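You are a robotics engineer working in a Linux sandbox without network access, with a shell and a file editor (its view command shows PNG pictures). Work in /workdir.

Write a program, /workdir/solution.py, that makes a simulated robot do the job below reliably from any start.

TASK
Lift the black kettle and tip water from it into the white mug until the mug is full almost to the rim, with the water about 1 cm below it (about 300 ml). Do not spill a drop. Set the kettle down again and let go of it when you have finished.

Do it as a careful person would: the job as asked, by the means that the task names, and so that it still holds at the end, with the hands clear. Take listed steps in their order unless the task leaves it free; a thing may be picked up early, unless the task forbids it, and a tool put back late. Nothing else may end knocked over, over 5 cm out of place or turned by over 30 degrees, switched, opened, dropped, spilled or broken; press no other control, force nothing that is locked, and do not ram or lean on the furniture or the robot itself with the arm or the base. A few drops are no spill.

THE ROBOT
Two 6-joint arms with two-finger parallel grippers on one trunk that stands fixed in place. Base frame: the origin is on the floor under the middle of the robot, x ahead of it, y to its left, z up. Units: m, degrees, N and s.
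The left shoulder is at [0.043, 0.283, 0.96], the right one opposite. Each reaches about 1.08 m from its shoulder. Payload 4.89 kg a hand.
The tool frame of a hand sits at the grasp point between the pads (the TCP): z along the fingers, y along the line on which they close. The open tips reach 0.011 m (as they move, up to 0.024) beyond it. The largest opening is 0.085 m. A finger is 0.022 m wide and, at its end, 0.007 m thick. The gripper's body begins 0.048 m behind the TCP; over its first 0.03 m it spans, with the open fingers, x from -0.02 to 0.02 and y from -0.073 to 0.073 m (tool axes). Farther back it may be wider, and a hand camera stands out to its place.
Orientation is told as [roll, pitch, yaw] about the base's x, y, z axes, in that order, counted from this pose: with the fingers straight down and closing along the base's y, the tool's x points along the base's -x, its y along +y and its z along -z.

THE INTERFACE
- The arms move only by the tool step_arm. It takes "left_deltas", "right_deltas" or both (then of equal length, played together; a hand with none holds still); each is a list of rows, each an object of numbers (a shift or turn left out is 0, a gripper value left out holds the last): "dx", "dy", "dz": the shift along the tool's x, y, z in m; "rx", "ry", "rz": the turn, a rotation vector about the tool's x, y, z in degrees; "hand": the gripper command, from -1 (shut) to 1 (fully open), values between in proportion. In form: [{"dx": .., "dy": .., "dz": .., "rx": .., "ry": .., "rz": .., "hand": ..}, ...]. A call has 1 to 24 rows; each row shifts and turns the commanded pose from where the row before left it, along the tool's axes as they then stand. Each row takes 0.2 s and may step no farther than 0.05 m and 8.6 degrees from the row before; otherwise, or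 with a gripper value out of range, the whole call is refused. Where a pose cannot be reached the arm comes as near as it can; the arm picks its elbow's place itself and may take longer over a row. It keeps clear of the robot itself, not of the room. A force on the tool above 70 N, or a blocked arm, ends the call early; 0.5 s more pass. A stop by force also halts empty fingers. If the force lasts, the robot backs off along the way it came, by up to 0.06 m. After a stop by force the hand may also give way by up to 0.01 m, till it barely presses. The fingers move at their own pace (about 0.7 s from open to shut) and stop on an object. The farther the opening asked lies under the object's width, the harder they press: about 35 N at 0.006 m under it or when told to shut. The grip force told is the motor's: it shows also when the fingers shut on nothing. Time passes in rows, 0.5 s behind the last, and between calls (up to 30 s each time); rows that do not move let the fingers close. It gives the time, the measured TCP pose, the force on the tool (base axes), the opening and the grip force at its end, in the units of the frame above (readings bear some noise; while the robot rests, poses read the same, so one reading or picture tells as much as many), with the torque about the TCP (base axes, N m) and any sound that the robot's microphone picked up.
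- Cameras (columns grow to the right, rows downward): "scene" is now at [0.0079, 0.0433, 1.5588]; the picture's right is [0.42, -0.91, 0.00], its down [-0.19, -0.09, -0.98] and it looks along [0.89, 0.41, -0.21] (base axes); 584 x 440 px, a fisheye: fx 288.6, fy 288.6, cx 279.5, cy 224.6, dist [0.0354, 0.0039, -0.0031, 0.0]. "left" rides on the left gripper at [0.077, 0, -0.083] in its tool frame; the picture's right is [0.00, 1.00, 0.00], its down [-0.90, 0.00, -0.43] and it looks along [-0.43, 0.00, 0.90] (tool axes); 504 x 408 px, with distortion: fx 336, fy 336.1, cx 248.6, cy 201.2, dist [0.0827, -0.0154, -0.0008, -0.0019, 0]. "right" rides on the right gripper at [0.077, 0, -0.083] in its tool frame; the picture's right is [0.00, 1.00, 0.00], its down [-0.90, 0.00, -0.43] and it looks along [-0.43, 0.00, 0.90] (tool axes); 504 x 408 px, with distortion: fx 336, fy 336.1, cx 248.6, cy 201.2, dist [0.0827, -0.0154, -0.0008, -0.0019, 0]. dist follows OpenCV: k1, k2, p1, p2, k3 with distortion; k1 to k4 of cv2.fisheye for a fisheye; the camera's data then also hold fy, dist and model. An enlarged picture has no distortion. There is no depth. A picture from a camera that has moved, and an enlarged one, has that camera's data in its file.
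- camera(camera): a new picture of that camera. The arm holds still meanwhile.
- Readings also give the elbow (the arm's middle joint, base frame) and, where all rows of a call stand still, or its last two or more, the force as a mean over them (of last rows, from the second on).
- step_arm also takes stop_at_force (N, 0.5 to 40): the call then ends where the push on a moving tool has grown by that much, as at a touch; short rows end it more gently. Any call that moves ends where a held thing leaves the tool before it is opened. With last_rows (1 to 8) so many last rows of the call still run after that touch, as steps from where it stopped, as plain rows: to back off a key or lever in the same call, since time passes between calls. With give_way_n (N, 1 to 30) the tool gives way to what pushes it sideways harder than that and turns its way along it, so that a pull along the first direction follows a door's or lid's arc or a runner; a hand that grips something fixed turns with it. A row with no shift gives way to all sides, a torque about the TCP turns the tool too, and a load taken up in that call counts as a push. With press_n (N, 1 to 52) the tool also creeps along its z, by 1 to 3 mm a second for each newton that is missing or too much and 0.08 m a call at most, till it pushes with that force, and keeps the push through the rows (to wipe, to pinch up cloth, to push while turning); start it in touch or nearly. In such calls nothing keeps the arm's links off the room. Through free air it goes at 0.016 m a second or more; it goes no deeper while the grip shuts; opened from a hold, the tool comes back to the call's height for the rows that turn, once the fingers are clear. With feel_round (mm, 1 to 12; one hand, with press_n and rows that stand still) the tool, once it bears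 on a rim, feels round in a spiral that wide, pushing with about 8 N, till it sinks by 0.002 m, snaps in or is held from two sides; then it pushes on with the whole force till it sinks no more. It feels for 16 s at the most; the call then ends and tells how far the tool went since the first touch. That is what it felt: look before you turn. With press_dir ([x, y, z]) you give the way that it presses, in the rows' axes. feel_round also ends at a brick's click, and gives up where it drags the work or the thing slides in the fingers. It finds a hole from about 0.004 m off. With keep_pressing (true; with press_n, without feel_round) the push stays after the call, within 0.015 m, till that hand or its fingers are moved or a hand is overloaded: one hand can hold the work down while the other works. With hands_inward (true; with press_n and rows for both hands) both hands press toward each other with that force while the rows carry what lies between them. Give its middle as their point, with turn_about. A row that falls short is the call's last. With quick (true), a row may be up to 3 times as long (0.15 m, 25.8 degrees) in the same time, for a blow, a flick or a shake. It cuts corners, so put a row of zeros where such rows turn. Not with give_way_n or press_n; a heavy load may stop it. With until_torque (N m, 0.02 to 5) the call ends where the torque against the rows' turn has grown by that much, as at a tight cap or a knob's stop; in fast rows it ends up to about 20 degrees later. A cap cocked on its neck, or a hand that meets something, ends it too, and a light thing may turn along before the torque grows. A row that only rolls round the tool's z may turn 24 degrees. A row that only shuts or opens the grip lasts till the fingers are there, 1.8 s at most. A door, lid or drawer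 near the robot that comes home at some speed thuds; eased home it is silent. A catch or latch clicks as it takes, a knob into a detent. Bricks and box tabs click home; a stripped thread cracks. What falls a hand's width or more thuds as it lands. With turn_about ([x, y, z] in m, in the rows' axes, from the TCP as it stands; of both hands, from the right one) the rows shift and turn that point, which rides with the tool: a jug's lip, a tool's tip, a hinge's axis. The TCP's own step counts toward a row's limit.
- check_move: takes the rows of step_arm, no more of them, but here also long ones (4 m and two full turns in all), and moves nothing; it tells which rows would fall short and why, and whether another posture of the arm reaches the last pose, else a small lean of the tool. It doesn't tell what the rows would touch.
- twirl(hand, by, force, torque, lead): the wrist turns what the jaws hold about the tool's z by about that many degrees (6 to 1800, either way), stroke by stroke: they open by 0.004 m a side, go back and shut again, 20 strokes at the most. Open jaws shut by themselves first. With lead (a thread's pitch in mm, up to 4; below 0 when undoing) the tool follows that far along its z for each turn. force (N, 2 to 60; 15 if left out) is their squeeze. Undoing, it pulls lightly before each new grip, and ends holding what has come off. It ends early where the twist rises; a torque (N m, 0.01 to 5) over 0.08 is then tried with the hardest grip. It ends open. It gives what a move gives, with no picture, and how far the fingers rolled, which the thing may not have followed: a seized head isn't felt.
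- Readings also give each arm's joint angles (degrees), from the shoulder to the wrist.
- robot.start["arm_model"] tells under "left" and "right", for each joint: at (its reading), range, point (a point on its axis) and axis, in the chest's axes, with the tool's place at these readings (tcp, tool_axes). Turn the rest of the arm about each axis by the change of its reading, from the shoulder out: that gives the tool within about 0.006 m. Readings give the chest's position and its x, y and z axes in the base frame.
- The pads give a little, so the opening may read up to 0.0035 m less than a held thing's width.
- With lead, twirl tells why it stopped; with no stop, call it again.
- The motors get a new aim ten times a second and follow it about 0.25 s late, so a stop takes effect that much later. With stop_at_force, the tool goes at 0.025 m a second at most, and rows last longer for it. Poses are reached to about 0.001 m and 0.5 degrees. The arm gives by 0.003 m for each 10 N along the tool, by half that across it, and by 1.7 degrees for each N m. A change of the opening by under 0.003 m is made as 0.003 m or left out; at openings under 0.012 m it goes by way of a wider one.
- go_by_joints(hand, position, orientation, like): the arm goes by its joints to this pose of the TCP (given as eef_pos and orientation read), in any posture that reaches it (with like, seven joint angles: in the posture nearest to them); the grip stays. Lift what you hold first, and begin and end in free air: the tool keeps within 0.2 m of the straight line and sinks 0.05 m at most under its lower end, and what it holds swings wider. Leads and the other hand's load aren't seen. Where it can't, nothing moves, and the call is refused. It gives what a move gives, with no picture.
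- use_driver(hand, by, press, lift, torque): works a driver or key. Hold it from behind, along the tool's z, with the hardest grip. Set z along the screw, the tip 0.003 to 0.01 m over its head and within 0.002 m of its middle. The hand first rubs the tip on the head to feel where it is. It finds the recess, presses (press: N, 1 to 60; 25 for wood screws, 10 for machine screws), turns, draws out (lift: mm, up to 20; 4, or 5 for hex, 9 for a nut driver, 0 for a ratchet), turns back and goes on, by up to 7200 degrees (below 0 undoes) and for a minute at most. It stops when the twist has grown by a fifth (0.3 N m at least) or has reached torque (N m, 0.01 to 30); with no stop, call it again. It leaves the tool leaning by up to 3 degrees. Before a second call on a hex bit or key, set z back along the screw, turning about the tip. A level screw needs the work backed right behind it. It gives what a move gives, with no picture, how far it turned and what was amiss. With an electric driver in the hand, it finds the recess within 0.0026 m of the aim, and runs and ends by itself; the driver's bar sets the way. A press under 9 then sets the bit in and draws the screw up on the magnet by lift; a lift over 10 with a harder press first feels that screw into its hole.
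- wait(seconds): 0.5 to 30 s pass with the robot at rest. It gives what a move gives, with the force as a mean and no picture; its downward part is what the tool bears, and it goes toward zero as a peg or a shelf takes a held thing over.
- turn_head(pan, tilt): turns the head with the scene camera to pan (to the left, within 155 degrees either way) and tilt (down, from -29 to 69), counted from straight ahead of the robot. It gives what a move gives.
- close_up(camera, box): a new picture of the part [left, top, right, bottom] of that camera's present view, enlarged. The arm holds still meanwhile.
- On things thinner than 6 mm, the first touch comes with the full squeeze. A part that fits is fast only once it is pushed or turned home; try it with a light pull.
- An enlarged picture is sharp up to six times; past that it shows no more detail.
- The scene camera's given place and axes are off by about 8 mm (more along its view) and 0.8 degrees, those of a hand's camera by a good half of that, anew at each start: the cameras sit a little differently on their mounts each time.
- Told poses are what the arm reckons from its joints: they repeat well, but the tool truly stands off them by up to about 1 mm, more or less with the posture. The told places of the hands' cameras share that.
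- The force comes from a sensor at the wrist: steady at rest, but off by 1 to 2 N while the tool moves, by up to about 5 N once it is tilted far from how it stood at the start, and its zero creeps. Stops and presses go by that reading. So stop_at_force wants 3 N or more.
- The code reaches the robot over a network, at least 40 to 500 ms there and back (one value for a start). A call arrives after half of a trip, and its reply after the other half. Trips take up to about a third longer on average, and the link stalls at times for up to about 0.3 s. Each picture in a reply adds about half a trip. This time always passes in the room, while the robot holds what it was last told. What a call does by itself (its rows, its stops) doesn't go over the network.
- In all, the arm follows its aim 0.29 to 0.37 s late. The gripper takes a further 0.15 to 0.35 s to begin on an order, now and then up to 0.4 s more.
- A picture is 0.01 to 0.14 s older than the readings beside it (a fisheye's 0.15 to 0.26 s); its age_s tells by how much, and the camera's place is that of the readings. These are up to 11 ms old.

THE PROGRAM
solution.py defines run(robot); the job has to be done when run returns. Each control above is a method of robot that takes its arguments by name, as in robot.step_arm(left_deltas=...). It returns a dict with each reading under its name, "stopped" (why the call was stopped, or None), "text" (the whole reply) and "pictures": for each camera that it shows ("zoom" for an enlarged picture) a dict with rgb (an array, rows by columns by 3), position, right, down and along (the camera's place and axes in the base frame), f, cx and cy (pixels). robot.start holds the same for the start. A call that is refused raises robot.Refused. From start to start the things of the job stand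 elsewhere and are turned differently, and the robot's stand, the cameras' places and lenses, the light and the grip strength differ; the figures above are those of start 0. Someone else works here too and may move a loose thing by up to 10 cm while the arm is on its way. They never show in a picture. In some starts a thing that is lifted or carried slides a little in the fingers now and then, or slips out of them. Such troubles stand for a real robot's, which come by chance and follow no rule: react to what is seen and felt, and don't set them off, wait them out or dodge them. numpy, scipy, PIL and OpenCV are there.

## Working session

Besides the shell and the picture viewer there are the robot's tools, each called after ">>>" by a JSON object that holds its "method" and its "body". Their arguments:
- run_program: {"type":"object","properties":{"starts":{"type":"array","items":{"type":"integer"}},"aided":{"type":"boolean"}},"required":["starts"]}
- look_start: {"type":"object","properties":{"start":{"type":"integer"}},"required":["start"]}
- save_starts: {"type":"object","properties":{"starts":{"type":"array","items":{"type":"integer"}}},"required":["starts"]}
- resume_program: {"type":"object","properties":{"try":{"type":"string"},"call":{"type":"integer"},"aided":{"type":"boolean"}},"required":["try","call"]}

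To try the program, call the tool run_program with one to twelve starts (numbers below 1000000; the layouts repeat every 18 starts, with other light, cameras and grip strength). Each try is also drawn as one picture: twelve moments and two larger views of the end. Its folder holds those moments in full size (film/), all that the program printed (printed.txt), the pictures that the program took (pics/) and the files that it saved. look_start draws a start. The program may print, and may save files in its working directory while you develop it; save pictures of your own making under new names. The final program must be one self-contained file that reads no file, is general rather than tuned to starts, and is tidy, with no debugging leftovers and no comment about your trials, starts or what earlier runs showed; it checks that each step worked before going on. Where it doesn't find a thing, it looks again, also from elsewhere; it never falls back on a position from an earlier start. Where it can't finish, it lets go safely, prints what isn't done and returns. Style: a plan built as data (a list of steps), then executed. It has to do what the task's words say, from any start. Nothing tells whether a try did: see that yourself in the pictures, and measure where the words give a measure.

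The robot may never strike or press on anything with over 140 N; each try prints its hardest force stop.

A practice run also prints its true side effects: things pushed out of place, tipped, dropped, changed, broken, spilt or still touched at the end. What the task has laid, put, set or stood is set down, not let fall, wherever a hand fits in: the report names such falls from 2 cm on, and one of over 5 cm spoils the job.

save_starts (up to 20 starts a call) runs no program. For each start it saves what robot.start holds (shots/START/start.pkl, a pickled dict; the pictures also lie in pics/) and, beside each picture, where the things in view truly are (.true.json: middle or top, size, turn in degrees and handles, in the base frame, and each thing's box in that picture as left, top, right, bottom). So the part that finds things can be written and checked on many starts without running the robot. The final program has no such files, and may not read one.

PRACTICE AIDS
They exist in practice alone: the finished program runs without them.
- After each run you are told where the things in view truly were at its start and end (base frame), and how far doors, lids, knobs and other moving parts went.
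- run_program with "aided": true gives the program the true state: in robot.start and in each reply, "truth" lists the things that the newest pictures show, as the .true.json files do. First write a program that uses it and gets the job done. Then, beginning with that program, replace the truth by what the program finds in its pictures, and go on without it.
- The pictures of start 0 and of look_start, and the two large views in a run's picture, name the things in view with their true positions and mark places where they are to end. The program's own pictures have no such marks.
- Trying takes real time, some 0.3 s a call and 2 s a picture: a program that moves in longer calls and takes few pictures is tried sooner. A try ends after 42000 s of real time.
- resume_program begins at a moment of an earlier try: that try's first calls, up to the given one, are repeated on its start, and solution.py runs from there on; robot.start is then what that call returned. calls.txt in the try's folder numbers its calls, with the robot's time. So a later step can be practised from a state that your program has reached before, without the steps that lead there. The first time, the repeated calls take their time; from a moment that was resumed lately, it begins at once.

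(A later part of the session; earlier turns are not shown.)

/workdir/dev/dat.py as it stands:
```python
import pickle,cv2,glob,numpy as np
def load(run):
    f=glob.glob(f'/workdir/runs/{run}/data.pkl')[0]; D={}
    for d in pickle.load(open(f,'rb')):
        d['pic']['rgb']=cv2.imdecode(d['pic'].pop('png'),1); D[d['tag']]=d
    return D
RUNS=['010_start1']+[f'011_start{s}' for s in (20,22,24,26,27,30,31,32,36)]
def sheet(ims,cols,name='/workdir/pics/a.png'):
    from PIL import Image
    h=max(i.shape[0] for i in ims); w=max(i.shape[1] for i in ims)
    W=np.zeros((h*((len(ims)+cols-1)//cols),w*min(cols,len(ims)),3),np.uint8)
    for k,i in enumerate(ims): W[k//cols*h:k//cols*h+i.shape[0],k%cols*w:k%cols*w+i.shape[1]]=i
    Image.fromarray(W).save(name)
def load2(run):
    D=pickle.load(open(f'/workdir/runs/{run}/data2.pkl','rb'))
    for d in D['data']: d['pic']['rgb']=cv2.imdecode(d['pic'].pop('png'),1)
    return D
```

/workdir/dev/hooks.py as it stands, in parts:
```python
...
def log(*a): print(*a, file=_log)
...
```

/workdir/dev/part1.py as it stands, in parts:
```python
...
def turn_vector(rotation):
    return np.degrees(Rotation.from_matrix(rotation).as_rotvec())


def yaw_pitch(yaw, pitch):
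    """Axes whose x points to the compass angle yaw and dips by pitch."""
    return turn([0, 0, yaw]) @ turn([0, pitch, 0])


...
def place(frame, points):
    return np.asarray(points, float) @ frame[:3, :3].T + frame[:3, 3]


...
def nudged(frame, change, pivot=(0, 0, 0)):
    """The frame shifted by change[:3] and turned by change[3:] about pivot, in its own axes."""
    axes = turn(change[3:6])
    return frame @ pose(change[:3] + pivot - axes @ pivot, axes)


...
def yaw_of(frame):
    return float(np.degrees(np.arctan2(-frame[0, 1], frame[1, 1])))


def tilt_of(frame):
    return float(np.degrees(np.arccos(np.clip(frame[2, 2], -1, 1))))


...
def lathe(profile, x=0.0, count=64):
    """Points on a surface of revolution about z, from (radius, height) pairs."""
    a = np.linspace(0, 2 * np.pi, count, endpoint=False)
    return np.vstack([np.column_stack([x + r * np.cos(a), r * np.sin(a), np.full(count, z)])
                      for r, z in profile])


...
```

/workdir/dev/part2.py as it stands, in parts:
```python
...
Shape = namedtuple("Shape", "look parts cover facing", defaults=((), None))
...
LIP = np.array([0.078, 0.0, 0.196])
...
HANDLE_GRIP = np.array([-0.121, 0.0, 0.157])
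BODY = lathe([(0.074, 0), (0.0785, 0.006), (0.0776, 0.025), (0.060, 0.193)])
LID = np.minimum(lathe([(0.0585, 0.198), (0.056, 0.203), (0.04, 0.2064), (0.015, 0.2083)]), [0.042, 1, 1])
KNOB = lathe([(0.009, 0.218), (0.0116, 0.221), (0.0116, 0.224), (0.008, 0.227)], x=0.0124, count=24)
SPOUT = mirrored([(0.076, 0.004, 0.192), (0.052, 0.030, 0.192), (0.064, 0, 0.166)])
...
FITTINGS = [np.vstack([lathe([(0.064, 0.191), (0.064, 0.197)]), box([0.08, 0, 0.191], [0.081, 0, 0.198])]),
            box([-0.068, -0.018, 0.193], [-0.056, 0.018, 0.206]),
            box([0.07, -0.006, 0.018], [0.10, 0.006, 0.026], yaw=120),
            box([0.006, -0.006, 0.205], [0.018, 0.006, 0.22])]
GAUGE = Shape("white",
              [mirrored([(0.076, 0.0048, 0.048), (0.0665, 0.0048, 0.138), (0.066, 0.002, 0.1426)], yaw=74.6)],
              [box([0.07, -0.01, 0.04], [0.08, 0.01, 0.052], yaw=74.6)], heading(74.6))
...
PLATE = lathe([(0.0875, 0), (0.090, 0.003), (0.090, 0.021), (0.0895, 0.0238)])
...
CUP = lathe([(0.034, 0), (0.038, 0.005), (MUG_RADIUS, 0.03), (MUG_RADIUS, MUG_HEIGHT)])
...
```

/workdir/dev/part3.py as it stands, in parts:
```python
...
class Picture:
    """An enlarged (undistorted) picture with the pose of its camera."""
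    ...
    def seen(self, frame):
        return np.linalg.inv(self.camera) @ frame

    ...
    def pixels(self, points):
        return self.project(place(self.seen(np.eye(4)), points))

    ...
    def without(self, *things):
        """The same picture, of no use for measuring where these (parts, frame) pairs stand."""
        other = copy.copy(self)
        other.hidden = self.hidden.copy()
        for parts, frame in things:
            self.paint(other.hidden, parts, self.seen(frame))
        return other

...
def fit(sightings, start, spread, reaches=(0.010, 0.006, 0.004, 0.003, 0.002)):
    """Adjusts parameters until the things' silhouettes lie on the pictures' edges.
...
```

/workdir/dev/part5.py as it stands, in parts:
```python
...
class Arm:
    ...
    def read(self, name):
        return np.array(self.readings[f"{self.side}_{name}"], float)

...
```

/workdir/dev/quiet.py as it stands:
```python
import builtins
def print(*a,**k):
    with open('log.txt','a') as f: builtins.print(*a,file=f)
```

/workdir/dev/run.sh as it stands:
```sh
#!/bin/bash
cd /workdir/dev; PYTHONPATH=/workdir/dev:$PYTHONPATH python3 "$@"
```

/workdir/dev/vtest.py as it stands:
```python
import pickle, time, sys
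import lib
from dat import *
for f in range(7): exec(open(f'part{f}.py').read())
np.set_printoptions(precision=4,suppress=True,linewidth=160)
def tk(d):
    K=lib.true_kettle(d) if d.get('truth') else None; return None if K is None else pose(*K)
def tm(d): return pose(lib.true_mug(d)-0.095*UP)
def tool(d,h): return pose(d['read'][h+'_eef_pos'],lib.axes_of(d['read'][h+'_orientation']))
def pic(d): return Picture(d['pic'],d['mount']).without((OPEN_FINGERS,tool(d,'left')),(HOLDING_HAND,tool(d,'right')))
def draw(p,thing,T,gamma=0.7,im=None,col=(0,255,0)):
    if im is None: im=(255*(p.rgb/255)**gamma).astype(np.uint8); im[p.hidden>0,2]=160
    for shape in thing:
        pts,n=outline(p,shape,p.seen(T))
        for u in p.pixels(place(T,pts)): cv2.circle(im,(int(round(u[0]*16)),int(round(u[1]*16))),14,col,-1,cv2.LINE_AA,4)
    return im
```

View /workdir/pics/a.png

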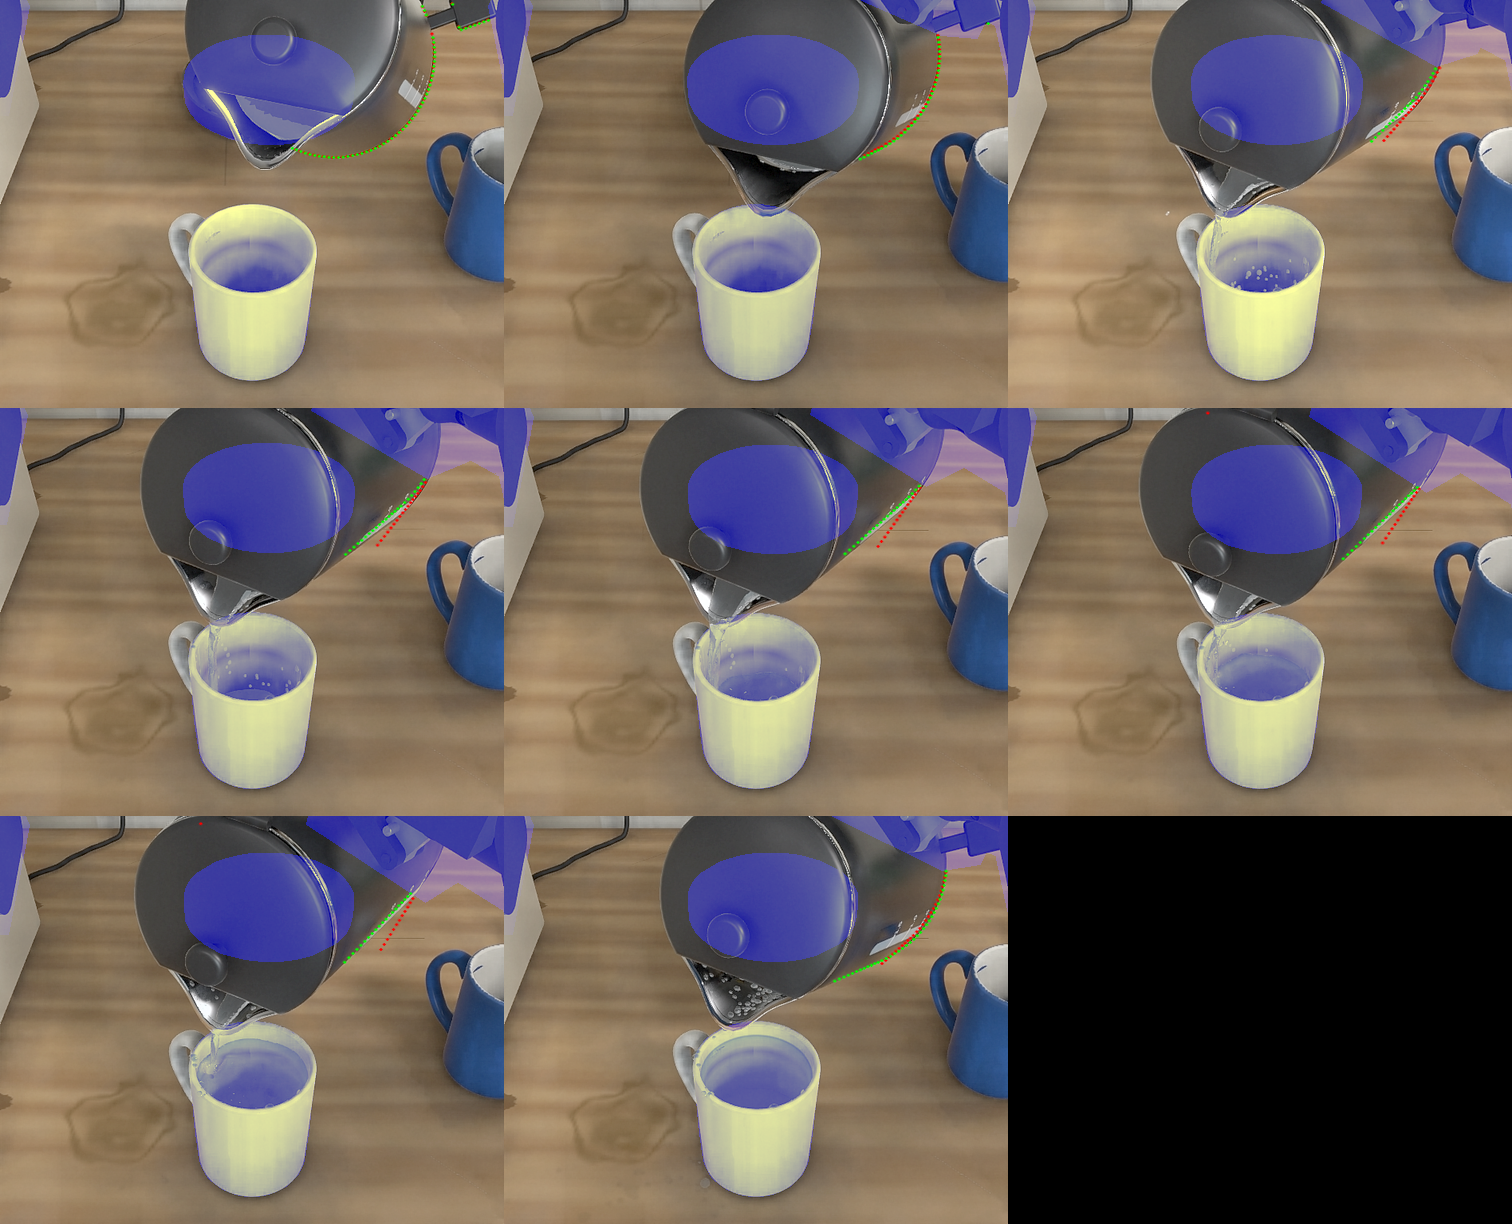

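```bash
cd /workdir/dev; awk '$2>84 && $2<100' ../runs/021_start223/calls.txt | tr '\n' ';'; echo; awk '$2>84 && $2<101' ../runs/021_start220/calls.txt | tr '\n' ';'; echo; cat ../runs/021_start220/pics/060_zoom.json 2>/dev/null | head -c 900; ls ../runs/021_start220/pics | tr '\n' ' ' | head -c 1500; grep -n "close_up" -A3 quiet.py | head; cat > z8.py <<'E'
exec(open('vtest.py').read())
import re
for r in sorted(glob.glob('../runs/02[01]*')):
    L=[l for l in open(r+'/log.txt') if l.startswith('   tip')]
    T=np.array([re.findall(r'tip ([\d.]+)\.\.([\d.]+)',l)[0] for l in L],float)
    print(r[-3:],(T[1:,0]-T[:-1,1]).round(1))
D=load2('021_start220')['data']; P=[d for d in D if d['step']=='pour']; print({k:v for k,v in P[2]['pic'].items() if k!='rgb'})
for r in ('013_start37','013_start38','013_start42','013_start45'):
    P=[d for d in load2(r)['data'] if d['step']=='pour']; print(r,P[0]['read']['right_grip_force'])
    H0=None
    for d in P:
        T=tool(d,'right'); K=tk(d)
        if K is None: continue
        K0=T@d['held']; ax=yaw_pitch(yaw_of(K0),0); ch=np.linalg.inv(K0)@K
        print('   tilt %.1f'%(tilt_of(K0)),'lip fwd/left/up',(1000*(place(K,LIP)-place(K0,LIP))@ax).round(1),'turn',turn_vector(ch[:3,:3]).round(1),'grip shift',(1000*(place(ch,HANDLE_GRIP)-HANDLE_GRIP)).round(1))
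E
./run.sh z8.py
```

```text
56 84.1 s step_arm;57 84.2 s close_up;58 87.3 s step_arm;59 87.5 s close_up;60 89.5 s step_arm;61 89.7 s close_up;62 91.8 s step_arm;63 92.0 s close_up;64 95.0 s step_arm;65 95.1 s close_up;66 97.7 s step_arm;67 99.4 s wait;68 99.6 s close_up;
57 84.5 s step_arm;58 84.6 s close_up;59 87.5 s step_arm;60 87.6 s close_up;61 89.5 s step_arm;62 89.7 s close_up;63 91.5 s step_arm;64 91.7 s close_up;65 93.6 s step_arm;66 93.7 s close_up;67 96.3 s step_arm;68 96.4 s close_up;69 98.9 s step_arm;70 100.5 s wait;71 100.7 s close_up;
000_left.json 000_left.png 000_right.json 000_right.png 000_scene.json 000_scene.png 005_zoom.json 005_zoom.png 007_zoom.json 007_zoom.png 008_zoom.json 008_zoom.png 011_zoom.json 011_zoom.png 012_zoom.json 012_zoom.png 014_zoom.json 014_zoom.png 015_zoom.json 015_zoom.png 018_zoom.json 018_zoom.png 019_zoom.json 019_zoom.png 025_zoom.json 025_zoom.png 026_zoom.json 026_zoom.png 029_zoom.json 029_zoom.png 030_zoom.json 030_zoom.png 040_zoom.json 040_zoom.png 044_zoom.json 044_zoom.png 046_zoom.json 046_zoom.png 048_zoom.json 048_zoom.png 049_zoom.json 049_zoom.png 058_zoom.json 058_zoom.png 059_zoom.json 059_zoom.png 061_zoom.json 061_zoom.png 064_zoom.json 064_zoom.png 065_zoom.json 065_zoom.png 067_zoom.json 067_zoom.png 071_zoom.json 071_zoom.png 074_zoom.json 074_zoom.png 076_zoom.json 076_zoom.png 078_zoom.json 078_zoom.png 081_zoom.json 081_zoom.png 083_zoom.json 083_zoom.png 087_zoom.json 087_zoom.png 099_zoom.json 099_zoom.png 101_zoom.json 101_zoom.png 103_zoom.json 103_zoom.png 107_zoom.json 107_zoom.png 110_zoom.json 110_zoom.png 113_zoom.json 113_zoom.png 200 [0.4 0.6 0.5 0.5 0.5 0.5 2.3]
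205 [0.5 0.5 0.5 0.7 0.5 0.5 2.3]
210 [1.2 1.2 1.2 1.2 1.2 1.2 3.4]
217 [0.3 0.3 0.2 0.3 0.3 0.3 0.4 1.8]
219 [0.5 0.7 0.5 0.5 0.7 2.6]
220 [0.5 0.5 0.5 0.6 1.4 0.5 2.1]
222 [0.6 0.6 0.6 0.6 0.9 2.5]
223 [0.7 0.7 0.8 1.7 0.6 2.6]
224 [1.5 1.2 1.2 1.2 1.2 3.1]
225 [0.6 0.5 0.6 0.5 0.6 0.7 2.4]
226 [0.3 0.4 1.2 0.4 0.4 0.4 2. ]
227 [0.6 0.7 1.4 0.6 0.6 0.8 2.2]
228 []
229 [1.1 0.8 0.7 1.  0.9 2.6]
230 [0.4 0.3 0.4 0.4 0.3 0.4 1.9]
235 [1.  0.7 0.6 0.7 0.6 2.4]
{'position': array([0.3807, 0.0796, 1.2674]), 'right': array([0.0014, 1.    , 0.0001]), 'down': array([ 0.6957, -0.001 ,  0.7184]), 'along': array([ 0.7184, -0.0009, -0.6957]), 'f': 640.7, 'cx': 251.7, 'cy': 174.5, 'age_s': 0.023}
013_start37 22.0
   tilt 55.5 lip fwd/left/up [ 0.4  0.7 -0. ] turn [-0.3 -0.   0.3] grip shift [ 0.3 -0.4  0.2]
   tilt 74.2 lip fwd/left/up [2.6 0.3 1. ] turn [-0.3 -0.9  0.1] grip shift [ 0.4 -0.3 -0.5]
   tilt 77.1 lip fwd/left/up [ 2.9 -0.4  1.4] turn [-0.1 -1.  -0.1] grip shift [-0.  -0.1 -0.5]
   tilt 80.4 lip fwd/left/up [ 3.9 -0.1  1.5] turn [-0.3 -1.2 -0.1] grip shift [ 0.  -0.   0.1]
   tilt 83.5 lip fwd/left/up [4.2 0.2 1.4] turn [-0.2 -1.3 -0.1] grip shift [-0.   0.4 -0.2]
   tilt 84.3 lip fwd/left/up [ 4.2 -1.6  1.4] turn [ 0.  -1.2 -0.5] grip shift [-0.1  0.3  0.1]
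   tilt 69.2 lip fwd/left/up [ 3.7 -3.1  1.9] turn [ 0.3 -1.2 -0.8] grip shift [ 0.3 -0.2  0.1]
013_start38 29.3
   tilt 54.5 lip fwd/left/up [ 1.5  0.4 -1.5] turn [-0.5  0.5 -0.6] grip shift [1.7 2.  2.1]
   tilt 73.2 lip fwd/left/up [ 1.7  0.  -2. ] turn [-0.2  0.1 -0.6] grip shift [2.3 2.1 1.5]
   tilt 76.1 lip fwd/left/up [ 2.6  0.6 -1.2] turn [-0.2 -0.1 -0.4] grip shift [1.9 2.  1.8]
   tilt 79.2 lip fwd/left/up [ 3.   0.4 -1.2] turn [-0.3 -0.3 -0.5] grip shift [1.9 1.8 1.7]
   tilt 82.3 lip fwd/left/up [ 2.5  0.  -1.4] turn [-0.3 -0.2 -0.7] grip shift [1.8 2.2 1.6]
   tilt 83.8 lip fwd/left/up [ 3.   0.1 -1. ] turn [-0.3 -0.3 -0.6] grip shift [1.5 2.  1.8]
   tilt 68.1 lip fwd/left/up [ 3.2 -0.1 -0.2] turn [-0.3 -0.4 -0.6] grip shift [1.6 1.9 1.5]
013_start42 42.2
   tilt 55.7 lip fwd/left/up [ 0.2  0.8 -0.7] turn [-0.1  0.2 -0.1] grip shift [0.6 1.2 0.4]
   tilt 71.8 lip fwd/left/up [ 0.7 -0.5 -0.4] turn [ 0.2 -0.1 -0.3] grip shift [ 0.7  0.8 -0. ]
   tilt 74.9 lip fwd/left/up [ 1.2 -0.3  0. ] turn [ 0.1 -0.3 -0.3] grip shift [0.5 0.7 0.1]
   tilt 77.9 lip fwd/left/up [ 1.2 -0.2  0.5] turn [ 0.1 -0.2 -0.5] grip shift [-0.1  1.5  0.5]
   tilt 81.0 lip fwd/left/up [ 1.1 -0.5 -0.1] turn [ 0.2 -0.2 -0.3] grip shift [0.5 0.8 0.2]
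   tilt 83.9 lip fwd/left/up [ 1.2 -0.9 -0.5] turn [ 0.2 -0.3 -0.5] grip shift [0.9 1.1 0.3]
   tilt 83.9 lip fwd/left/up [ 1.1 -1.  -0.5] turn [ 0.2 -0.2 -0.6] grip shift [0.7 1.1 0.3]
   tilt 68.1 lip fwd/left/up [ 1.6 -0.7  0.3] turn [ 0.1 -0.3 -0.5] grip shift [0.5 1.2 0.4]
013_start45 31.6
   tilt 54.9 lip fwd/left/up [ 1.3 -0.2  0.6] turn [-0.8 -0.1  0.3] grip shift [ 0.3 -1.8  1.3]
   tilt 73.7 lip fwd/left/up [ 3.5 -0.8  0.5] turn [-0.7 -0.5  0.1] grip shift [ 0.9 -1.5  1.8]
   tilt 76.7 lip fwd/left/up [ 3.3 -0.2 -0. ] turn [-0.6 -0.5  0.2] grip shift [ 1.2 -1.4  1.3]
   tilt 79.8 lip fwd/left/up [ 3.8 -0.2  0.4] turn [-0.5 -0.7  0.5] grip shift [ 0.8 -2.3  1.5]
   tilt 83.0 lip fwd/left/up [ 4.  -1.  -0.1] turn [-0.6 -0.8  0.1] grip shift [ 1.1 -1.7  1.3]
   tilt 84.0 lip fwd/left/up [ 4.1 -0.8 -0. ] turn [-0.4 -0.7  0.2] grip shift [ 0.9 -1.7  1.6]
   tilt 68.2 lip fwd/left/up [ 3.6 -1.5  1.2] turn [-0.4 -0.6 -0.1] grip shift [ 0.6 -1.5  1.7]
```

```bash
cd /workdir/dev; cat > z9.py <<'E'
exec(open('vtest.py').read())
FRONT=[Shape("black",[BODY,LID,KNOB,SPOUT,FITTINGS[0]],FITTINGS[1:])]
ims=[]
for r,i in (('013_start37',2),('013_start38',3),('013_start42',0),('013_start45',3)):
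    d=[d for d in load2(r)['data'] if d['step']=='pour'][i]; K=tk(d)
    d['pic']['rgb']=cv2.resize(d['pic']['rgb'],None,fx=2,fy=2,interpolation=cv2.INTER_CUBIC); d['pic']['f']*=2; d['pic']['cx']=2*d['pic']['cx']+.5; d['pic']['cy']=2*d['pic']['cy']+.5
    p=Picture(d['pic'],d['mount']); im=draw(p,FRONT,K,gamma=0.6)
    cv2.circle(im,tuple(p.pixels(place(K,LIP)).round().astype(int)),3,(255,0,0),-1)
    ims.append(im[::-1,::-1][0:560,200:950])
sheet(ims,2)
E
./run.sh z9.py
```

```text
(no output)
```

View /workdir/pics/a.png

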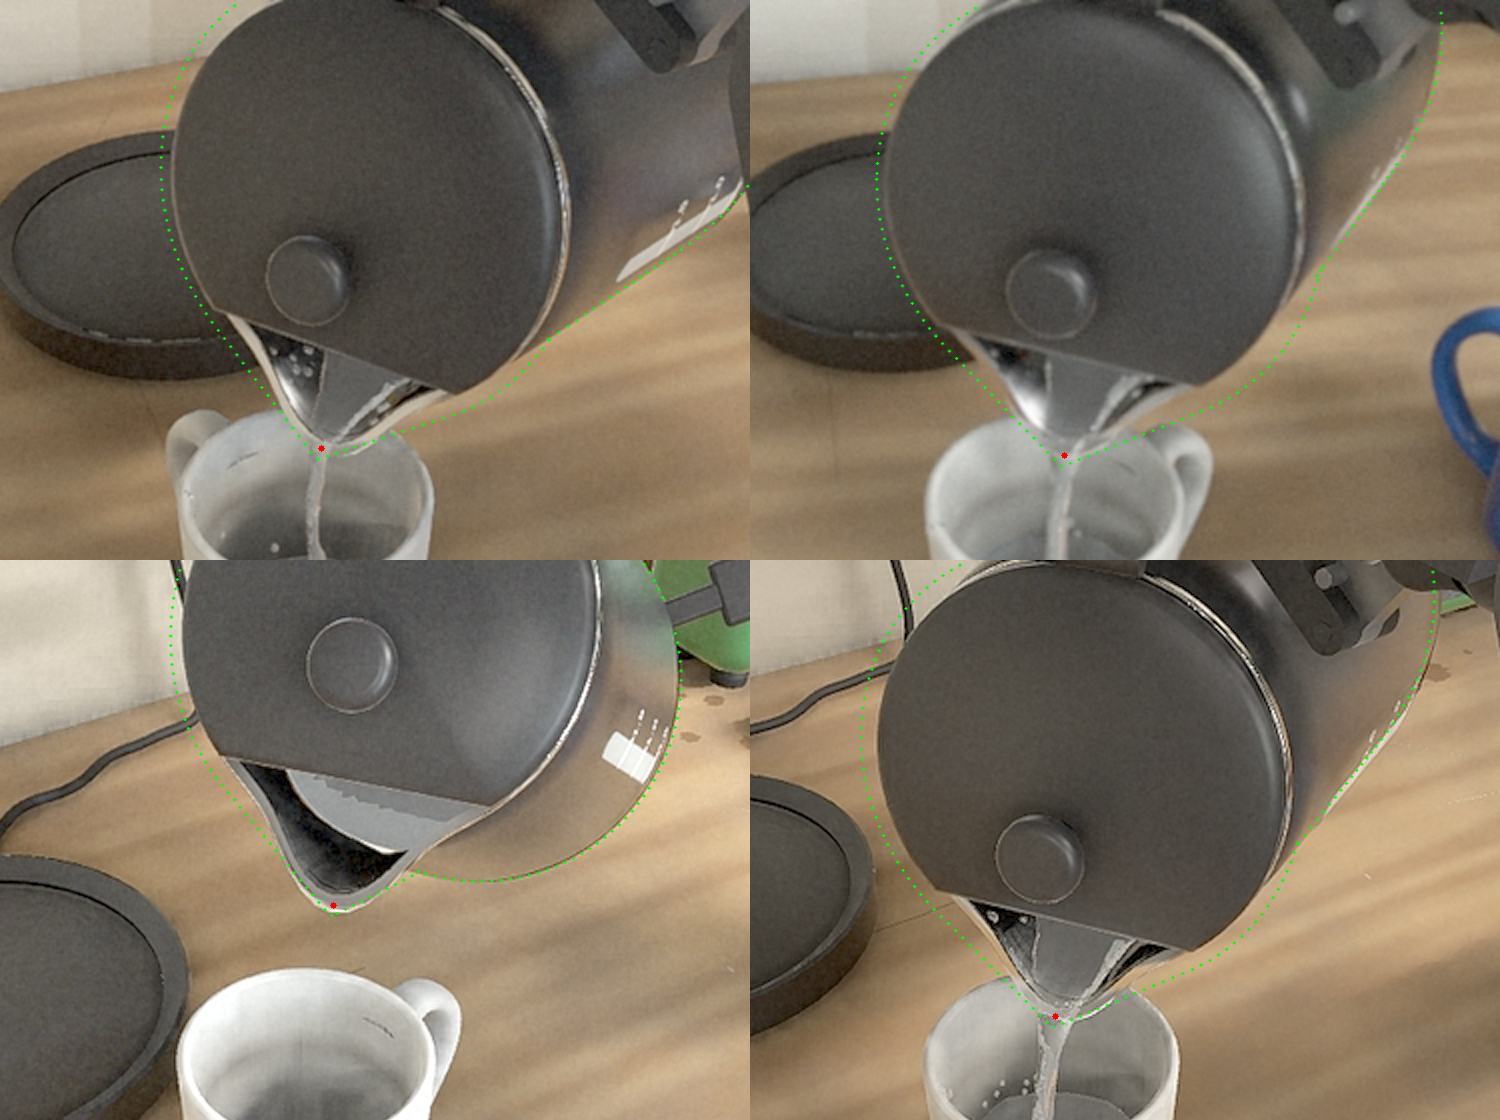

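```bash
cd /workdir/dev; cat > z10.py <<'E'
exec(open('vtest.py').read())
R=float(sys.argv[1])
LID2=np.minimum(lathe([(R, 0.198), (R-0.0025, 0.203), (0.04, 0.2064), (0.015, 0.2083)]), [0.042, 1, 1])
FRONT=[Shape("black",[LID2]),Shape("black",[BODY],[LID,SPOUT,*FITTINGS]),GAUGE]
ims=[]
for r in sys.argv[2:]:
    P=[d for d in load2(r)['data'] if d['step']=='pour']; x=np.zeros(3); out=[]
    for i,d in enumerate(P):
        T=tool(d,'right'); K0=T@P[0]['held']; p=pic(d).without(([CUP],d['mug']),([PLATE],d['base']))
        F=lambda x: nudged(K0,np.r_[0,0,0,x],HANDLE_GRIP)
        t0=time.process_time()
        x,(s,)=fit(lambda x:[(p,FRONT,p.seen(F(x)))],x,[3,1.5,3],(0.016,0.012,0.007,0.004,0.002)); K=F(x); dt=time.process_time()-t0
        ax=yaw_pitch(yaw_of(K0),0); e=(1000*(place(K,LIP)-place(K0,LIP))@ax); Kt=tk(d)
        out.append('%3.0f %3.0f (%.2f)'%(e[0],e[1],s)+('' if Kt is None else ' T%3.0f%3.0f'%tuple((1000*(place(Kt,LIP)-place(K0,LIP))@ax)[:2])))
        if i==3 :
            im=draw(p,FRONT,K); cv2.circle(im,tuple(p.pixels(place(K,LIP)).round().astype(int)),3,(255,0,0),-1); ims.append(im[::-1,::-1][:300,100:480])
    print(r[-3:],'%.0fN'%P[0]['read']['right_grip_force'],' | '.join(out),x.round(1),'%.2fs'%dt)
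sheet(ims,4)
E
./run.sh z10.py 0.0585 $(ls ../runs | grep -E '^(013)'); ./run.sh z10.py 0.06 $(ls ../runs | grep -E '^(013|020|021)' | grep -v 228)
```

```text
t37 22N   1   1 (0.95) T  0  1 |   4  -0 (0.57) T  3  0 |   4  -1 (0.58) T  3 -0 |   6  -0 (0.61) T  4 -0 |   6   0 (0.53) T  4  0 |   6  -0 (0.59) T  4 -2 |   7  -2 (0.81) T  4 -3 [-1.1 -2.3 -0.8] 0.02s
t38 29N  -0  -0 (0.64) T  1  0 |  -2  -1 (0.74) T  2  0 |  -0  -1 (0.75) T  3  1 |   1  -1 (0.80) T  3  0 |   2  -1 (0.79) T  2  0 |   4  -1 (0.77) T  3  0 |   2  -2 (0.72) T  3 -0 [ 0.1 -0.7 -0.5] 0.01s
t42 42N   0   0 (0.82) T  0  1 |   1  -2 (0.77) T  1 -0 |   2  -1 (0.72) T  1 -0 |   3  -1 (0.67) T  1 -0 |   3  -1 (0.72) T  1 -1 |   4  -0 (0.72) T  1 -1 |   4  -0 (0.74) T  1 -1 |   3  -1 (0.76) T  2 -1 [-0.  -1.1 -0.4] 0.02s
t45 32N   0   1 (0.83) T  1 -0 |   3  -1 (0.67) T  3 -1 |   4   0 (0.71) T  3 -0 |   5  -0 (0.74) T  4 -0 |   5   0 (0.75) T  4 -1 |   6   0 (0.72) T  4 -1 |   6  -0 (0.74) T  4 -2 [ 0.1 -1.9 -0. ] 0.02s
t37 22N   1  -0 (0.80) T  0  1 |  -6  -3 (0.61) T  3  0 |  -6  -4 (0.58) T  3 -0 |  -3  -3 (0.61) T  4 -0 |  -2  -2 (0.60) T  4  0 |  -2  -2 (0.69) T  4 -2 |   2  -3 (0.84) T  4 -3 [ 1.1 -0.6 -0.7] 0.02s
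t38 29N  -1  -3 (0.70) T  1  0 |  -8  -3 (0.61) T  2  0 |  -5  -3 (0.78) T  3  1 |  -4  -3 (0.77) T  3  0 |  -4  -3 (0.76) T  2  0 |  -4  -3 (0.73) T  3  0 |  -6  -4 (0.71) T  3 -0 [ 0.1  2.1 -1.2] 0.02s
t42 42N   0  -2 (0.69) T  0  1 |  -5  -3 (0.72) T  1 -0 |  -4  -3 (0.75) T  1 -0 |  -4  -2 (0.68) T  1 -0 |  -3  -3 (0.68) T  1 -1 |  -2  -2 (0.71) T  1 -1 |  -2  -2 (0.68) T  1 -1 |  -4  -3 (0.69) T  2 -1 [ 0.7  1.3 -0.8] 0.02s
t45 32N  -0  -1 (0.70) T  1 -0 |  -2  -2 (0.66) T  3 -1 |  -2  -1 (0.73) T  3 -0 |  -1  -2 (0.69) T  4 -0 |  -1  -2 (0.67) T  4 -1 |  -0  -2 (0.65) T  4 -1 |  -1  -2 (0.80) T  4 -2 [ 1.1  0.2 -0.4] 0.02s
200 22N  -1  -2 (0.58) |  -7  -2 (0.73) |  -7  -2 (0.74) |  -4 -11 (0.80) |  -3 -13 (0.70) |  -3 -14 (0.77) |  -3 -16 (0.80) |   3 -18 (0.71) [ 3.4 -1.2 -4.5] 0.01s
205 31N   1  -1 (0.79) |   0  -2 (0.81) |  -6  -2 (0.80) |  -8  -3 (0.74) |  -7  -2 (0.79) |  -6  -2 (0.74) |  -6  -2 (0.74) |  -4  -4 (0.71) [ 0.4  1.4 -1.2] 0.01s
210 24N   1  -2 (0.76) |   1  -3 (0.70) |   1  -2 (0.53) |  -9  -5 (0.61) |  -8  -5 (0.61) |  -5  -4 (0.64) |  -7  -4 (0.67) |   2  -6 (0.66) [ 1.2 -0.6 -1.5] 0.02s
217 24N   1  -1 (0.80) |   1  -0 (0.85) |  -4  -3 (0.65) |  -5  -4 (0.64) |  -5  -3 (0.64) |  -4  -4 (0.69) |  -1 -14 (0.75) |  -1 -13 (0.76) |   1 -13 (0.84) [ 2.8 -0.6 -3.2] 0.02s
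219 39N   0   1 (0.63) |   1  -0 (0.68) |  -2  -4 (0.44) |  -2  -2 (0.45) |  -3  -3 (0.48) |  -4  -4 (0.52) |   3  -2 (0.66) [ 0.7 -0.9 -0.5] 0.02s
220 22N  -0   1 (0.69) |  -5   0 (0.69) |   4 -24 (0.47) |  -2 -28 (0.73) |  -1 -28 (0.72) |  -0 -27 (0.78) |   0 -28 (0.73) |  -2 -28 (0.75) [ 7.2 -0.2 -6.6] 0.01s
222 32N  -0  -3 (0.73) |  -3  -3 (0.61) |  -5  -5 (0.62) |  -4  -5 (0.64) |  -3  -5 (0.64) |  -2  -5 (0.65) |  -2  -5 (0.67) [ 2.1  0.5 -1.1] 0.02s
223 36N   0  -2 (0.87) |   1  -2 (0.78) |  -6  -2 (0.80) |  -4  -3 (0.86) |  -5  -3 (0.78) |  -4  -3 (0.74) |   2  -4 (0.74) [ 0.8 -0.8 -1.1] 0.01s
224 40N  -1  -3 (0.63) |  -2  -5 (0.69) | -11  -5 (0.68) | -12  -4 (0.63) | -10  -5 (0.72) | -10  -5 (0.73) |  -9  -6 (0.65) [ 1.   2.9 -1.7] 0.02s
225 41N   0  -1 (0.78) |  -2  -1 (0.66) |  -3  -2 (0.74) |  -2  -2 (0.67) |  -2  -2 (0.63) |  -1  -2 (0.62) |  -1  -1 (0.60) |  -2  -2 (0.81) [ 0.9  0.5 -0.4] 0.02s
226 22N   0  -3 (0.64) |  -3  -3 (0.61) |  -5  -5 (0.72) |  -4 -14 (0.70) |  -3 -16 (0.71) |  -3 -17 (0.74) |  -2 -18 (0.75) |   3 -19 (0.59) [ 3.5 -1.3 -4.7] 0.02s
227 44N   0  -3 (0.74) |  -4  -3 (0.70) |  -4  -3 (0.63) |  -3  -3 (0.67) |  -3  -3 (0.68) |  -3  -3 (0.66) |  -2  -2 (0.67) |  -3  -3 (0.65) [ 0.6  1.1 -0.8] 0.02s
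229 31N   0  -0 (0.69) |  -5  -2 (0.68) |  -3  -1 (0.72) |  -2  -2 (0.76) |  -2  -2 (0.66) |  -2  -3 (0.64) |  -3  -5 (0.68) [ 0.6  0.9 -1.2] 0.02s
230 42N   0  -4 (0.38) |   0  -1 (0.38) | -15  -7 (0.51) | -14  -6 (0.49) | -13  -6 (0.50) | -12  -6 (0.47) | -12  -6 (0.46) | -14  -7 (0.37) [ 1.3  4.6 -1.8] 0.02s
235 30N  -0  -3 (0.71) |   1  -4 (0.67) |  -9  -4 (0.70) |  -7  -3 (0.61) |  -9  -2 (0.72) | -10  -3 (0.71) |  -4  -3 (0.41) [ 0.1  1.4 -0.9] 0.01s
```

View /workdir/pics/a.png

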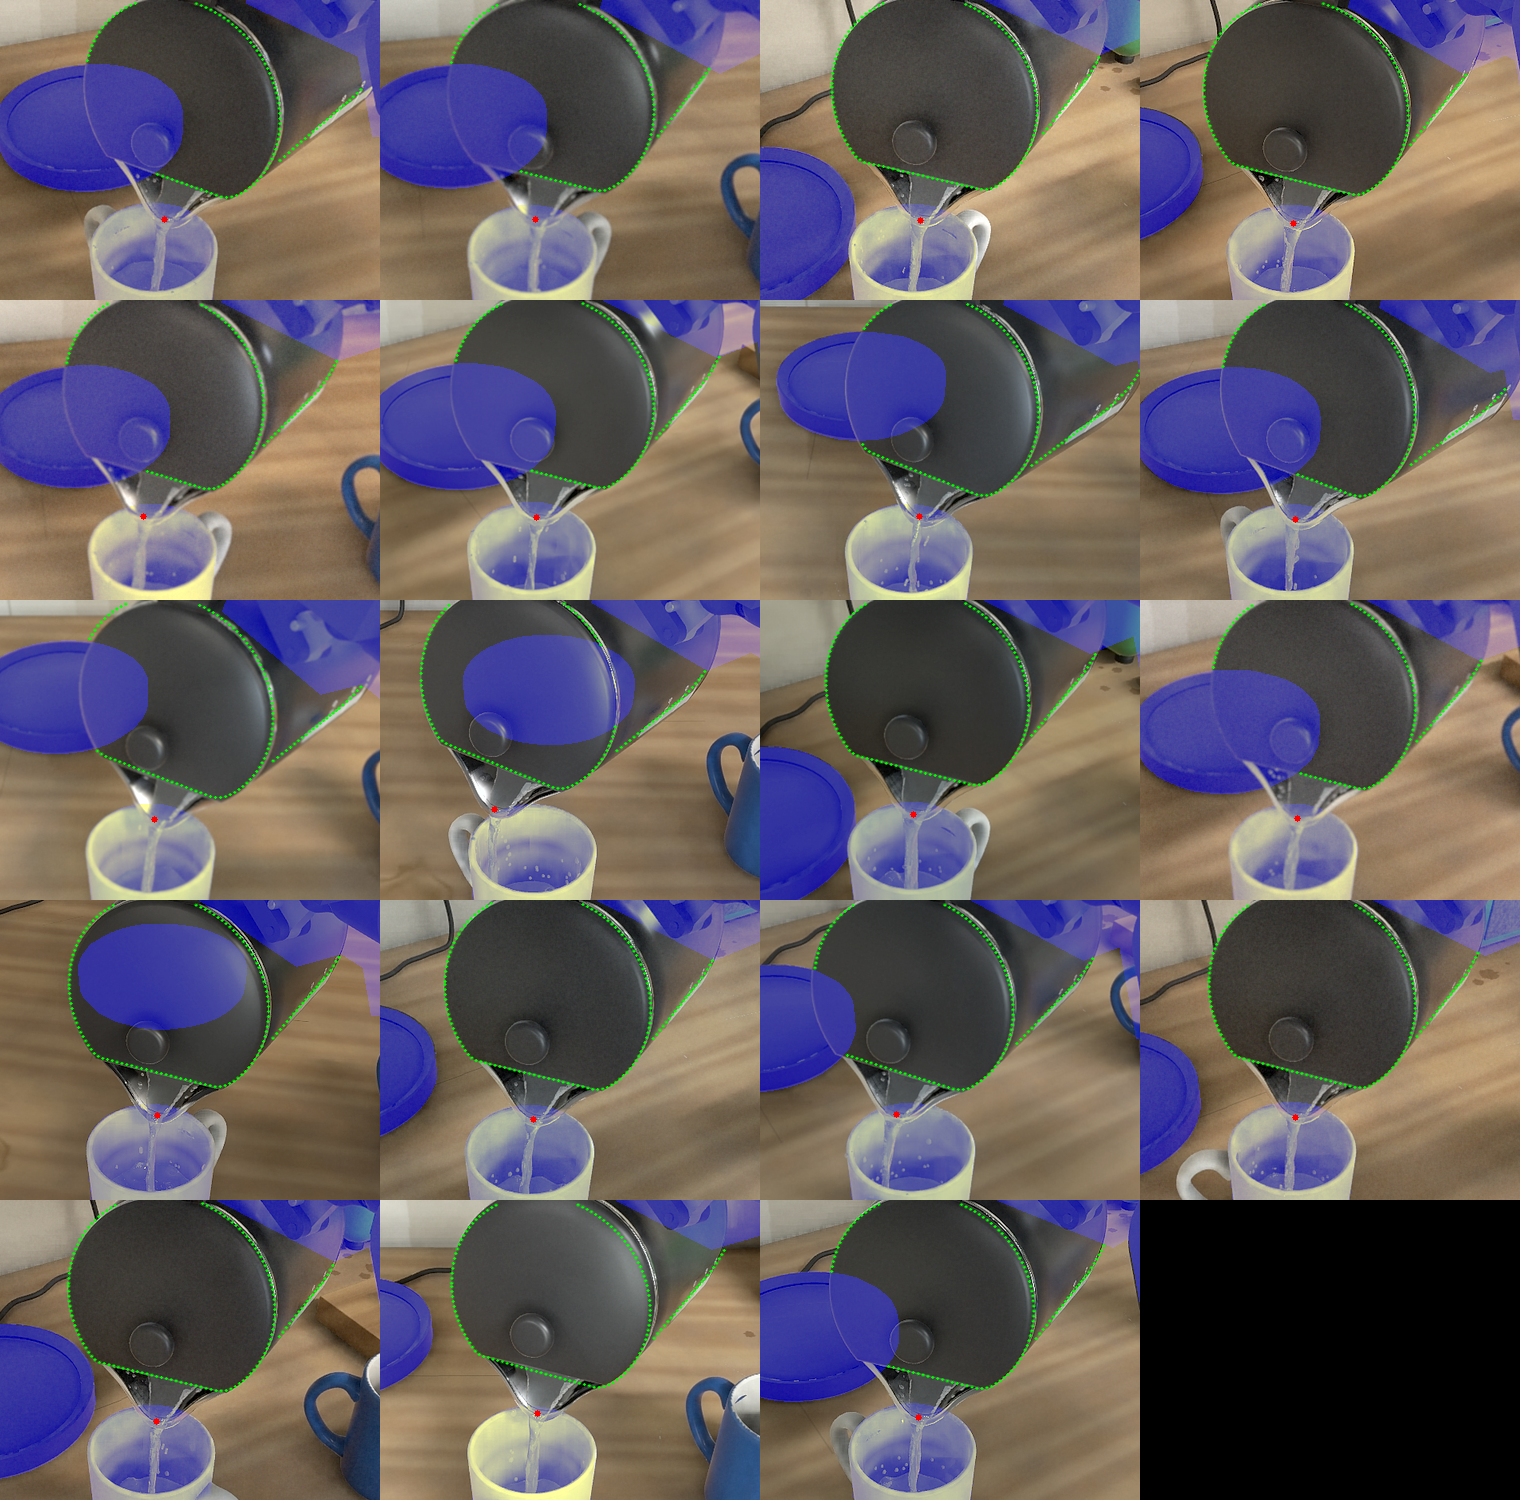

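```bash
cd /workdir/dev; cat > z11.py <<'E'
exec(open('vtest.py').read())
FRONT=[Shape("black",[LID]),Shape("black",[BODY],[LID,SPOUT,*FITTINGS]),GAUGE]
SP=eval(sys.argv[1]); RE=eval(sys.argv[2])
def one(p,K0,starts=([0,0,0],)):
    F=lambda x: nudged(K0,np.r_[0,0,0,x],HANDLE_GRIP)
    x,(s,)=max((fit(lambda x:[(p,FRONT,p.seen(F(x)))],st,SP,RE) for st in starts),key=lambda f:f[1]); return F(x),s
res={}
for r in sys.argv[3:]:
    P=[d for d in load2(r)['data'] if d['step']=='pour']; out=[]; held=P[0]['held']
    for i,d in enumerate(P):
        T=tool(d,'right'); K0=T@P[0]['held']; p=pic(d).without(([CUP],d['mug']),([PLATE],d['base']))
        K,s=one(p,T@held,([0,0,0],[5,0,-5])); held=np.linalg.inv(T)@K
        ax=yaw_pitch(yaw_of(K0),0); e=(1000*(place(K,LIP)-place(K0,LIP))@ax)
        out.append('%3.0f %3.0f (%.2f)'%(e[0],e[1],s))
        if i in(2,4):
            for name,ch in dict(a=[0,0,0,-4,0,4],b=[0,0,0,-7,0,7],c=[0,0,0,-11,0,11],d=[0,0,0,4,0,-4],e=[0,0,0.012,0,0,0],f=[0,0.012,0,0,0,0],g=[0,0,0,0,4,0],h=[0,0,0,0,-4,0],i=[0,.05,0,0,0,0]).items():
                K2,s2=one(p,nudged(K,np.array(ch,float),HANDLE_GRIP),([0,0,0],[5,0,-5])); res.setdefault(name,[]).append(np.r_[1000*(place(K2,LIP)-place(K,LIP))@ax,s2])
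    print(r[-3:],' | '.join(out))
for k,v in res.items():
    v=np.array(v); print(k,'mean',v.mean(0).round(2),'maxabs',np.abs(v).max(0).round(2),'min sup %.2f'%v[:,3].min())
E
./run.sh z11.py "[3,0.5,3]" "(0.016,0.012,0.007,0.004,0.002)" $(ls ../runs | grep -E '^(013|020|021)' | grep -v 228)
```

```text
t37   1   1 (0.93) |   2  -1 (0.51) |   3  -1 (0.56) |   4  -0 (0.55) |   5   0 (0.51) |   6  -0 (0.59) |   7  -2 (0.81)
t38  -0  -0 (0.64) |  -1  -1 (0.75) |  -1  -1 (0.77) |  -1  -1 (0.81) |  -0  -1 (0.79) |   1  -1 (0.73) |   2  -2 (0.73)
t42   0   0 (0.83) |   1  -2 (0.77) |   2  -2 (0.71) |   3  -1 (0.67) |   3  -1 (0.73) |   4  -0 (0.71) |   4  -0 (0.74) |   3  -1 (0.76)
t45   0   1 (0.83) |   3  -1 (0.70) |   3   0 (0.70) |   4  -0 (0.74) |   5   0 (0.75) |   6   0 (0.72) |   6  -0 (0.75)
200  -1   1 (0.57) |   0   1 (0.80) |  -0  -1 (0.75) |   1 -10 (0.73) |   1 -11 (0.79) |   2 -13 (0.80) |   4 -15 (0.81) |   3 -16 (0.85)
205   1   1 (0.82) |   1  -0 (0.92) |   3  -1 (0.68) |   4  -1 (0.70) |   5  -1 (0.74) |   6  -1 (0.68) |   6  -1 (0.66) |   4  -2 (0.86)
210   1  -0 (0.88) |   1  -1 (0.76) |   3  -1 (0.51) |   4  -1 (0.52) |   5  -2 (0.48) |   5  -2 (0.58) |   6  -1 (0.63) |   5  -4 (0.52)
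217   0   1 (0.81) |   1   2 (0.84) |   5   1 (0.81) |   7   1 (0.74) |   6  -0 (0.64) |   7  -2 (0.64) |   7 -12 (0.72) |   8 -11 (0.73) |   6 -12 (0.74)
219   0   3 (0.56) |   1   2 (0.73) |   0  -1 (0.46) |  -1  -0 (0.51) |  -2  -1 (0.55) |  -3  -2 (0.71) |   1  -1 (0.78)
220  -0   4 (0.69) |   1   2 (0.68) |   2 -28 (0.61) |   3 -27 (0.70) |   4 -27 (0.68) |   4 -26 (0.72) |   4 -27 (0.73) |   3 -27 (0.84)
222   0  -2 (0.88) |   2  -2 (0.73) |   2  -3 (0.57) |   3  -3 (0.62) |   2  -4 (0.55) |   2  -4 (0.50) |   4  -4 (0.72)
223   0  -0 (1.00) |   1  -0 (0.93) |   3   0 (0.72) |   4  -1 (0.80) |   5  -2 (0.69) |   5  -1 (0.76) |   3  -2 (0.91)
224  -1  -1 (0.75) |  -2  -3 (0.79) |  -4  -3 (0.67) |  -5  -2 (0.74) |  -4  -3 (0.76) |  -4  -3 (0.77) |  -3  -3 (0.79)
225   0   1 (0.84) |   3   0 (0.75) |   4  -0 (0.71) |   5   0 (0.68) |   6   0 (0.65) |   6  -0 (0.63) |   6   1 (0.62) |   6  -0 (0.66)
226   0  -1 (0.88) |   2  -1 (0.66) |   4  -4 (0.61) |   6 -13 (0.65) |   8 -15 (0.68) |   9 -16 (0.73) |  11 -16 (0.71) |  10 -17 (0.61)
227   0  -1 (0.83) |   2  -1 (0.78) |   3  -1 (0.62) |   4  -1 (0.65) |   4  -1 (0.58) |   4  -1 (0.54) |   4  -1 (0.53) |   5  -1 (0.62)
229   0   2 (0.82) |   1   0 (0.73) |   3   1 (0.68) |   5  -0 (0.73) |   5   0 (0.70) |   6  -1 (0.63) |   5  -3 (0.68)
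230  -0  -1 (0.43) |   0  -0 (0.40) |  -1  -4 (0.29) |  -3  -3 (0.31) |  -4  -3 (0.31) |  -6  -4 (0.36) |  -8  -5 (0.39) |  -7  -5 (0.38)
235   0  -1 (0.79) |   1  -1 (0.83) |   2  -3 (0.55) |   3  -2 (0.57) |   4  -0 (0.59) |   4  -2 (0.46) |   4  -2 (0.67)
a mean [0.29 0.06 0.14 0.65] maxabs [2.07 0.47 1.14 0.81] min sup 0.30
b mean [0.36 0.09 0.17 0.64] maxabs [2.31 0.41 1.27 0.81] min sup 0.30
c mean [0.01 3.96 0.13 0.5 ] maxabs [ 4.13 36.73  1.5   0.79] min sup 0.11
d mean [ 0.1  -0.02  0.06  0.64] maxabs [1.48 0.59 0.7  0.81] min sup 0.28
e mean [11.46  1.26  2.49  0.27] maxabs [11.98  6.94  3.74  0.36] min sup 0.16
f mean [-0.22 -7.5   1.07  0.68] maxabs [2.57 8.04 2.86 0.84] min sup 0.31
g mean [-11.44  -0.79  -4.56   0.43] maxabs [13.52  6.27  6.44  0.57] min sup 0.27
h mean [11.08  0.99  5.2   0.45] maxabs [13.01  3.56  6.55  0.64] min sup 0.22
i mean [-0.7  38.76 -0.56  0.1 ] maxabs [ 4.51 61.27  6.12  0.19] min sup 0.06
```

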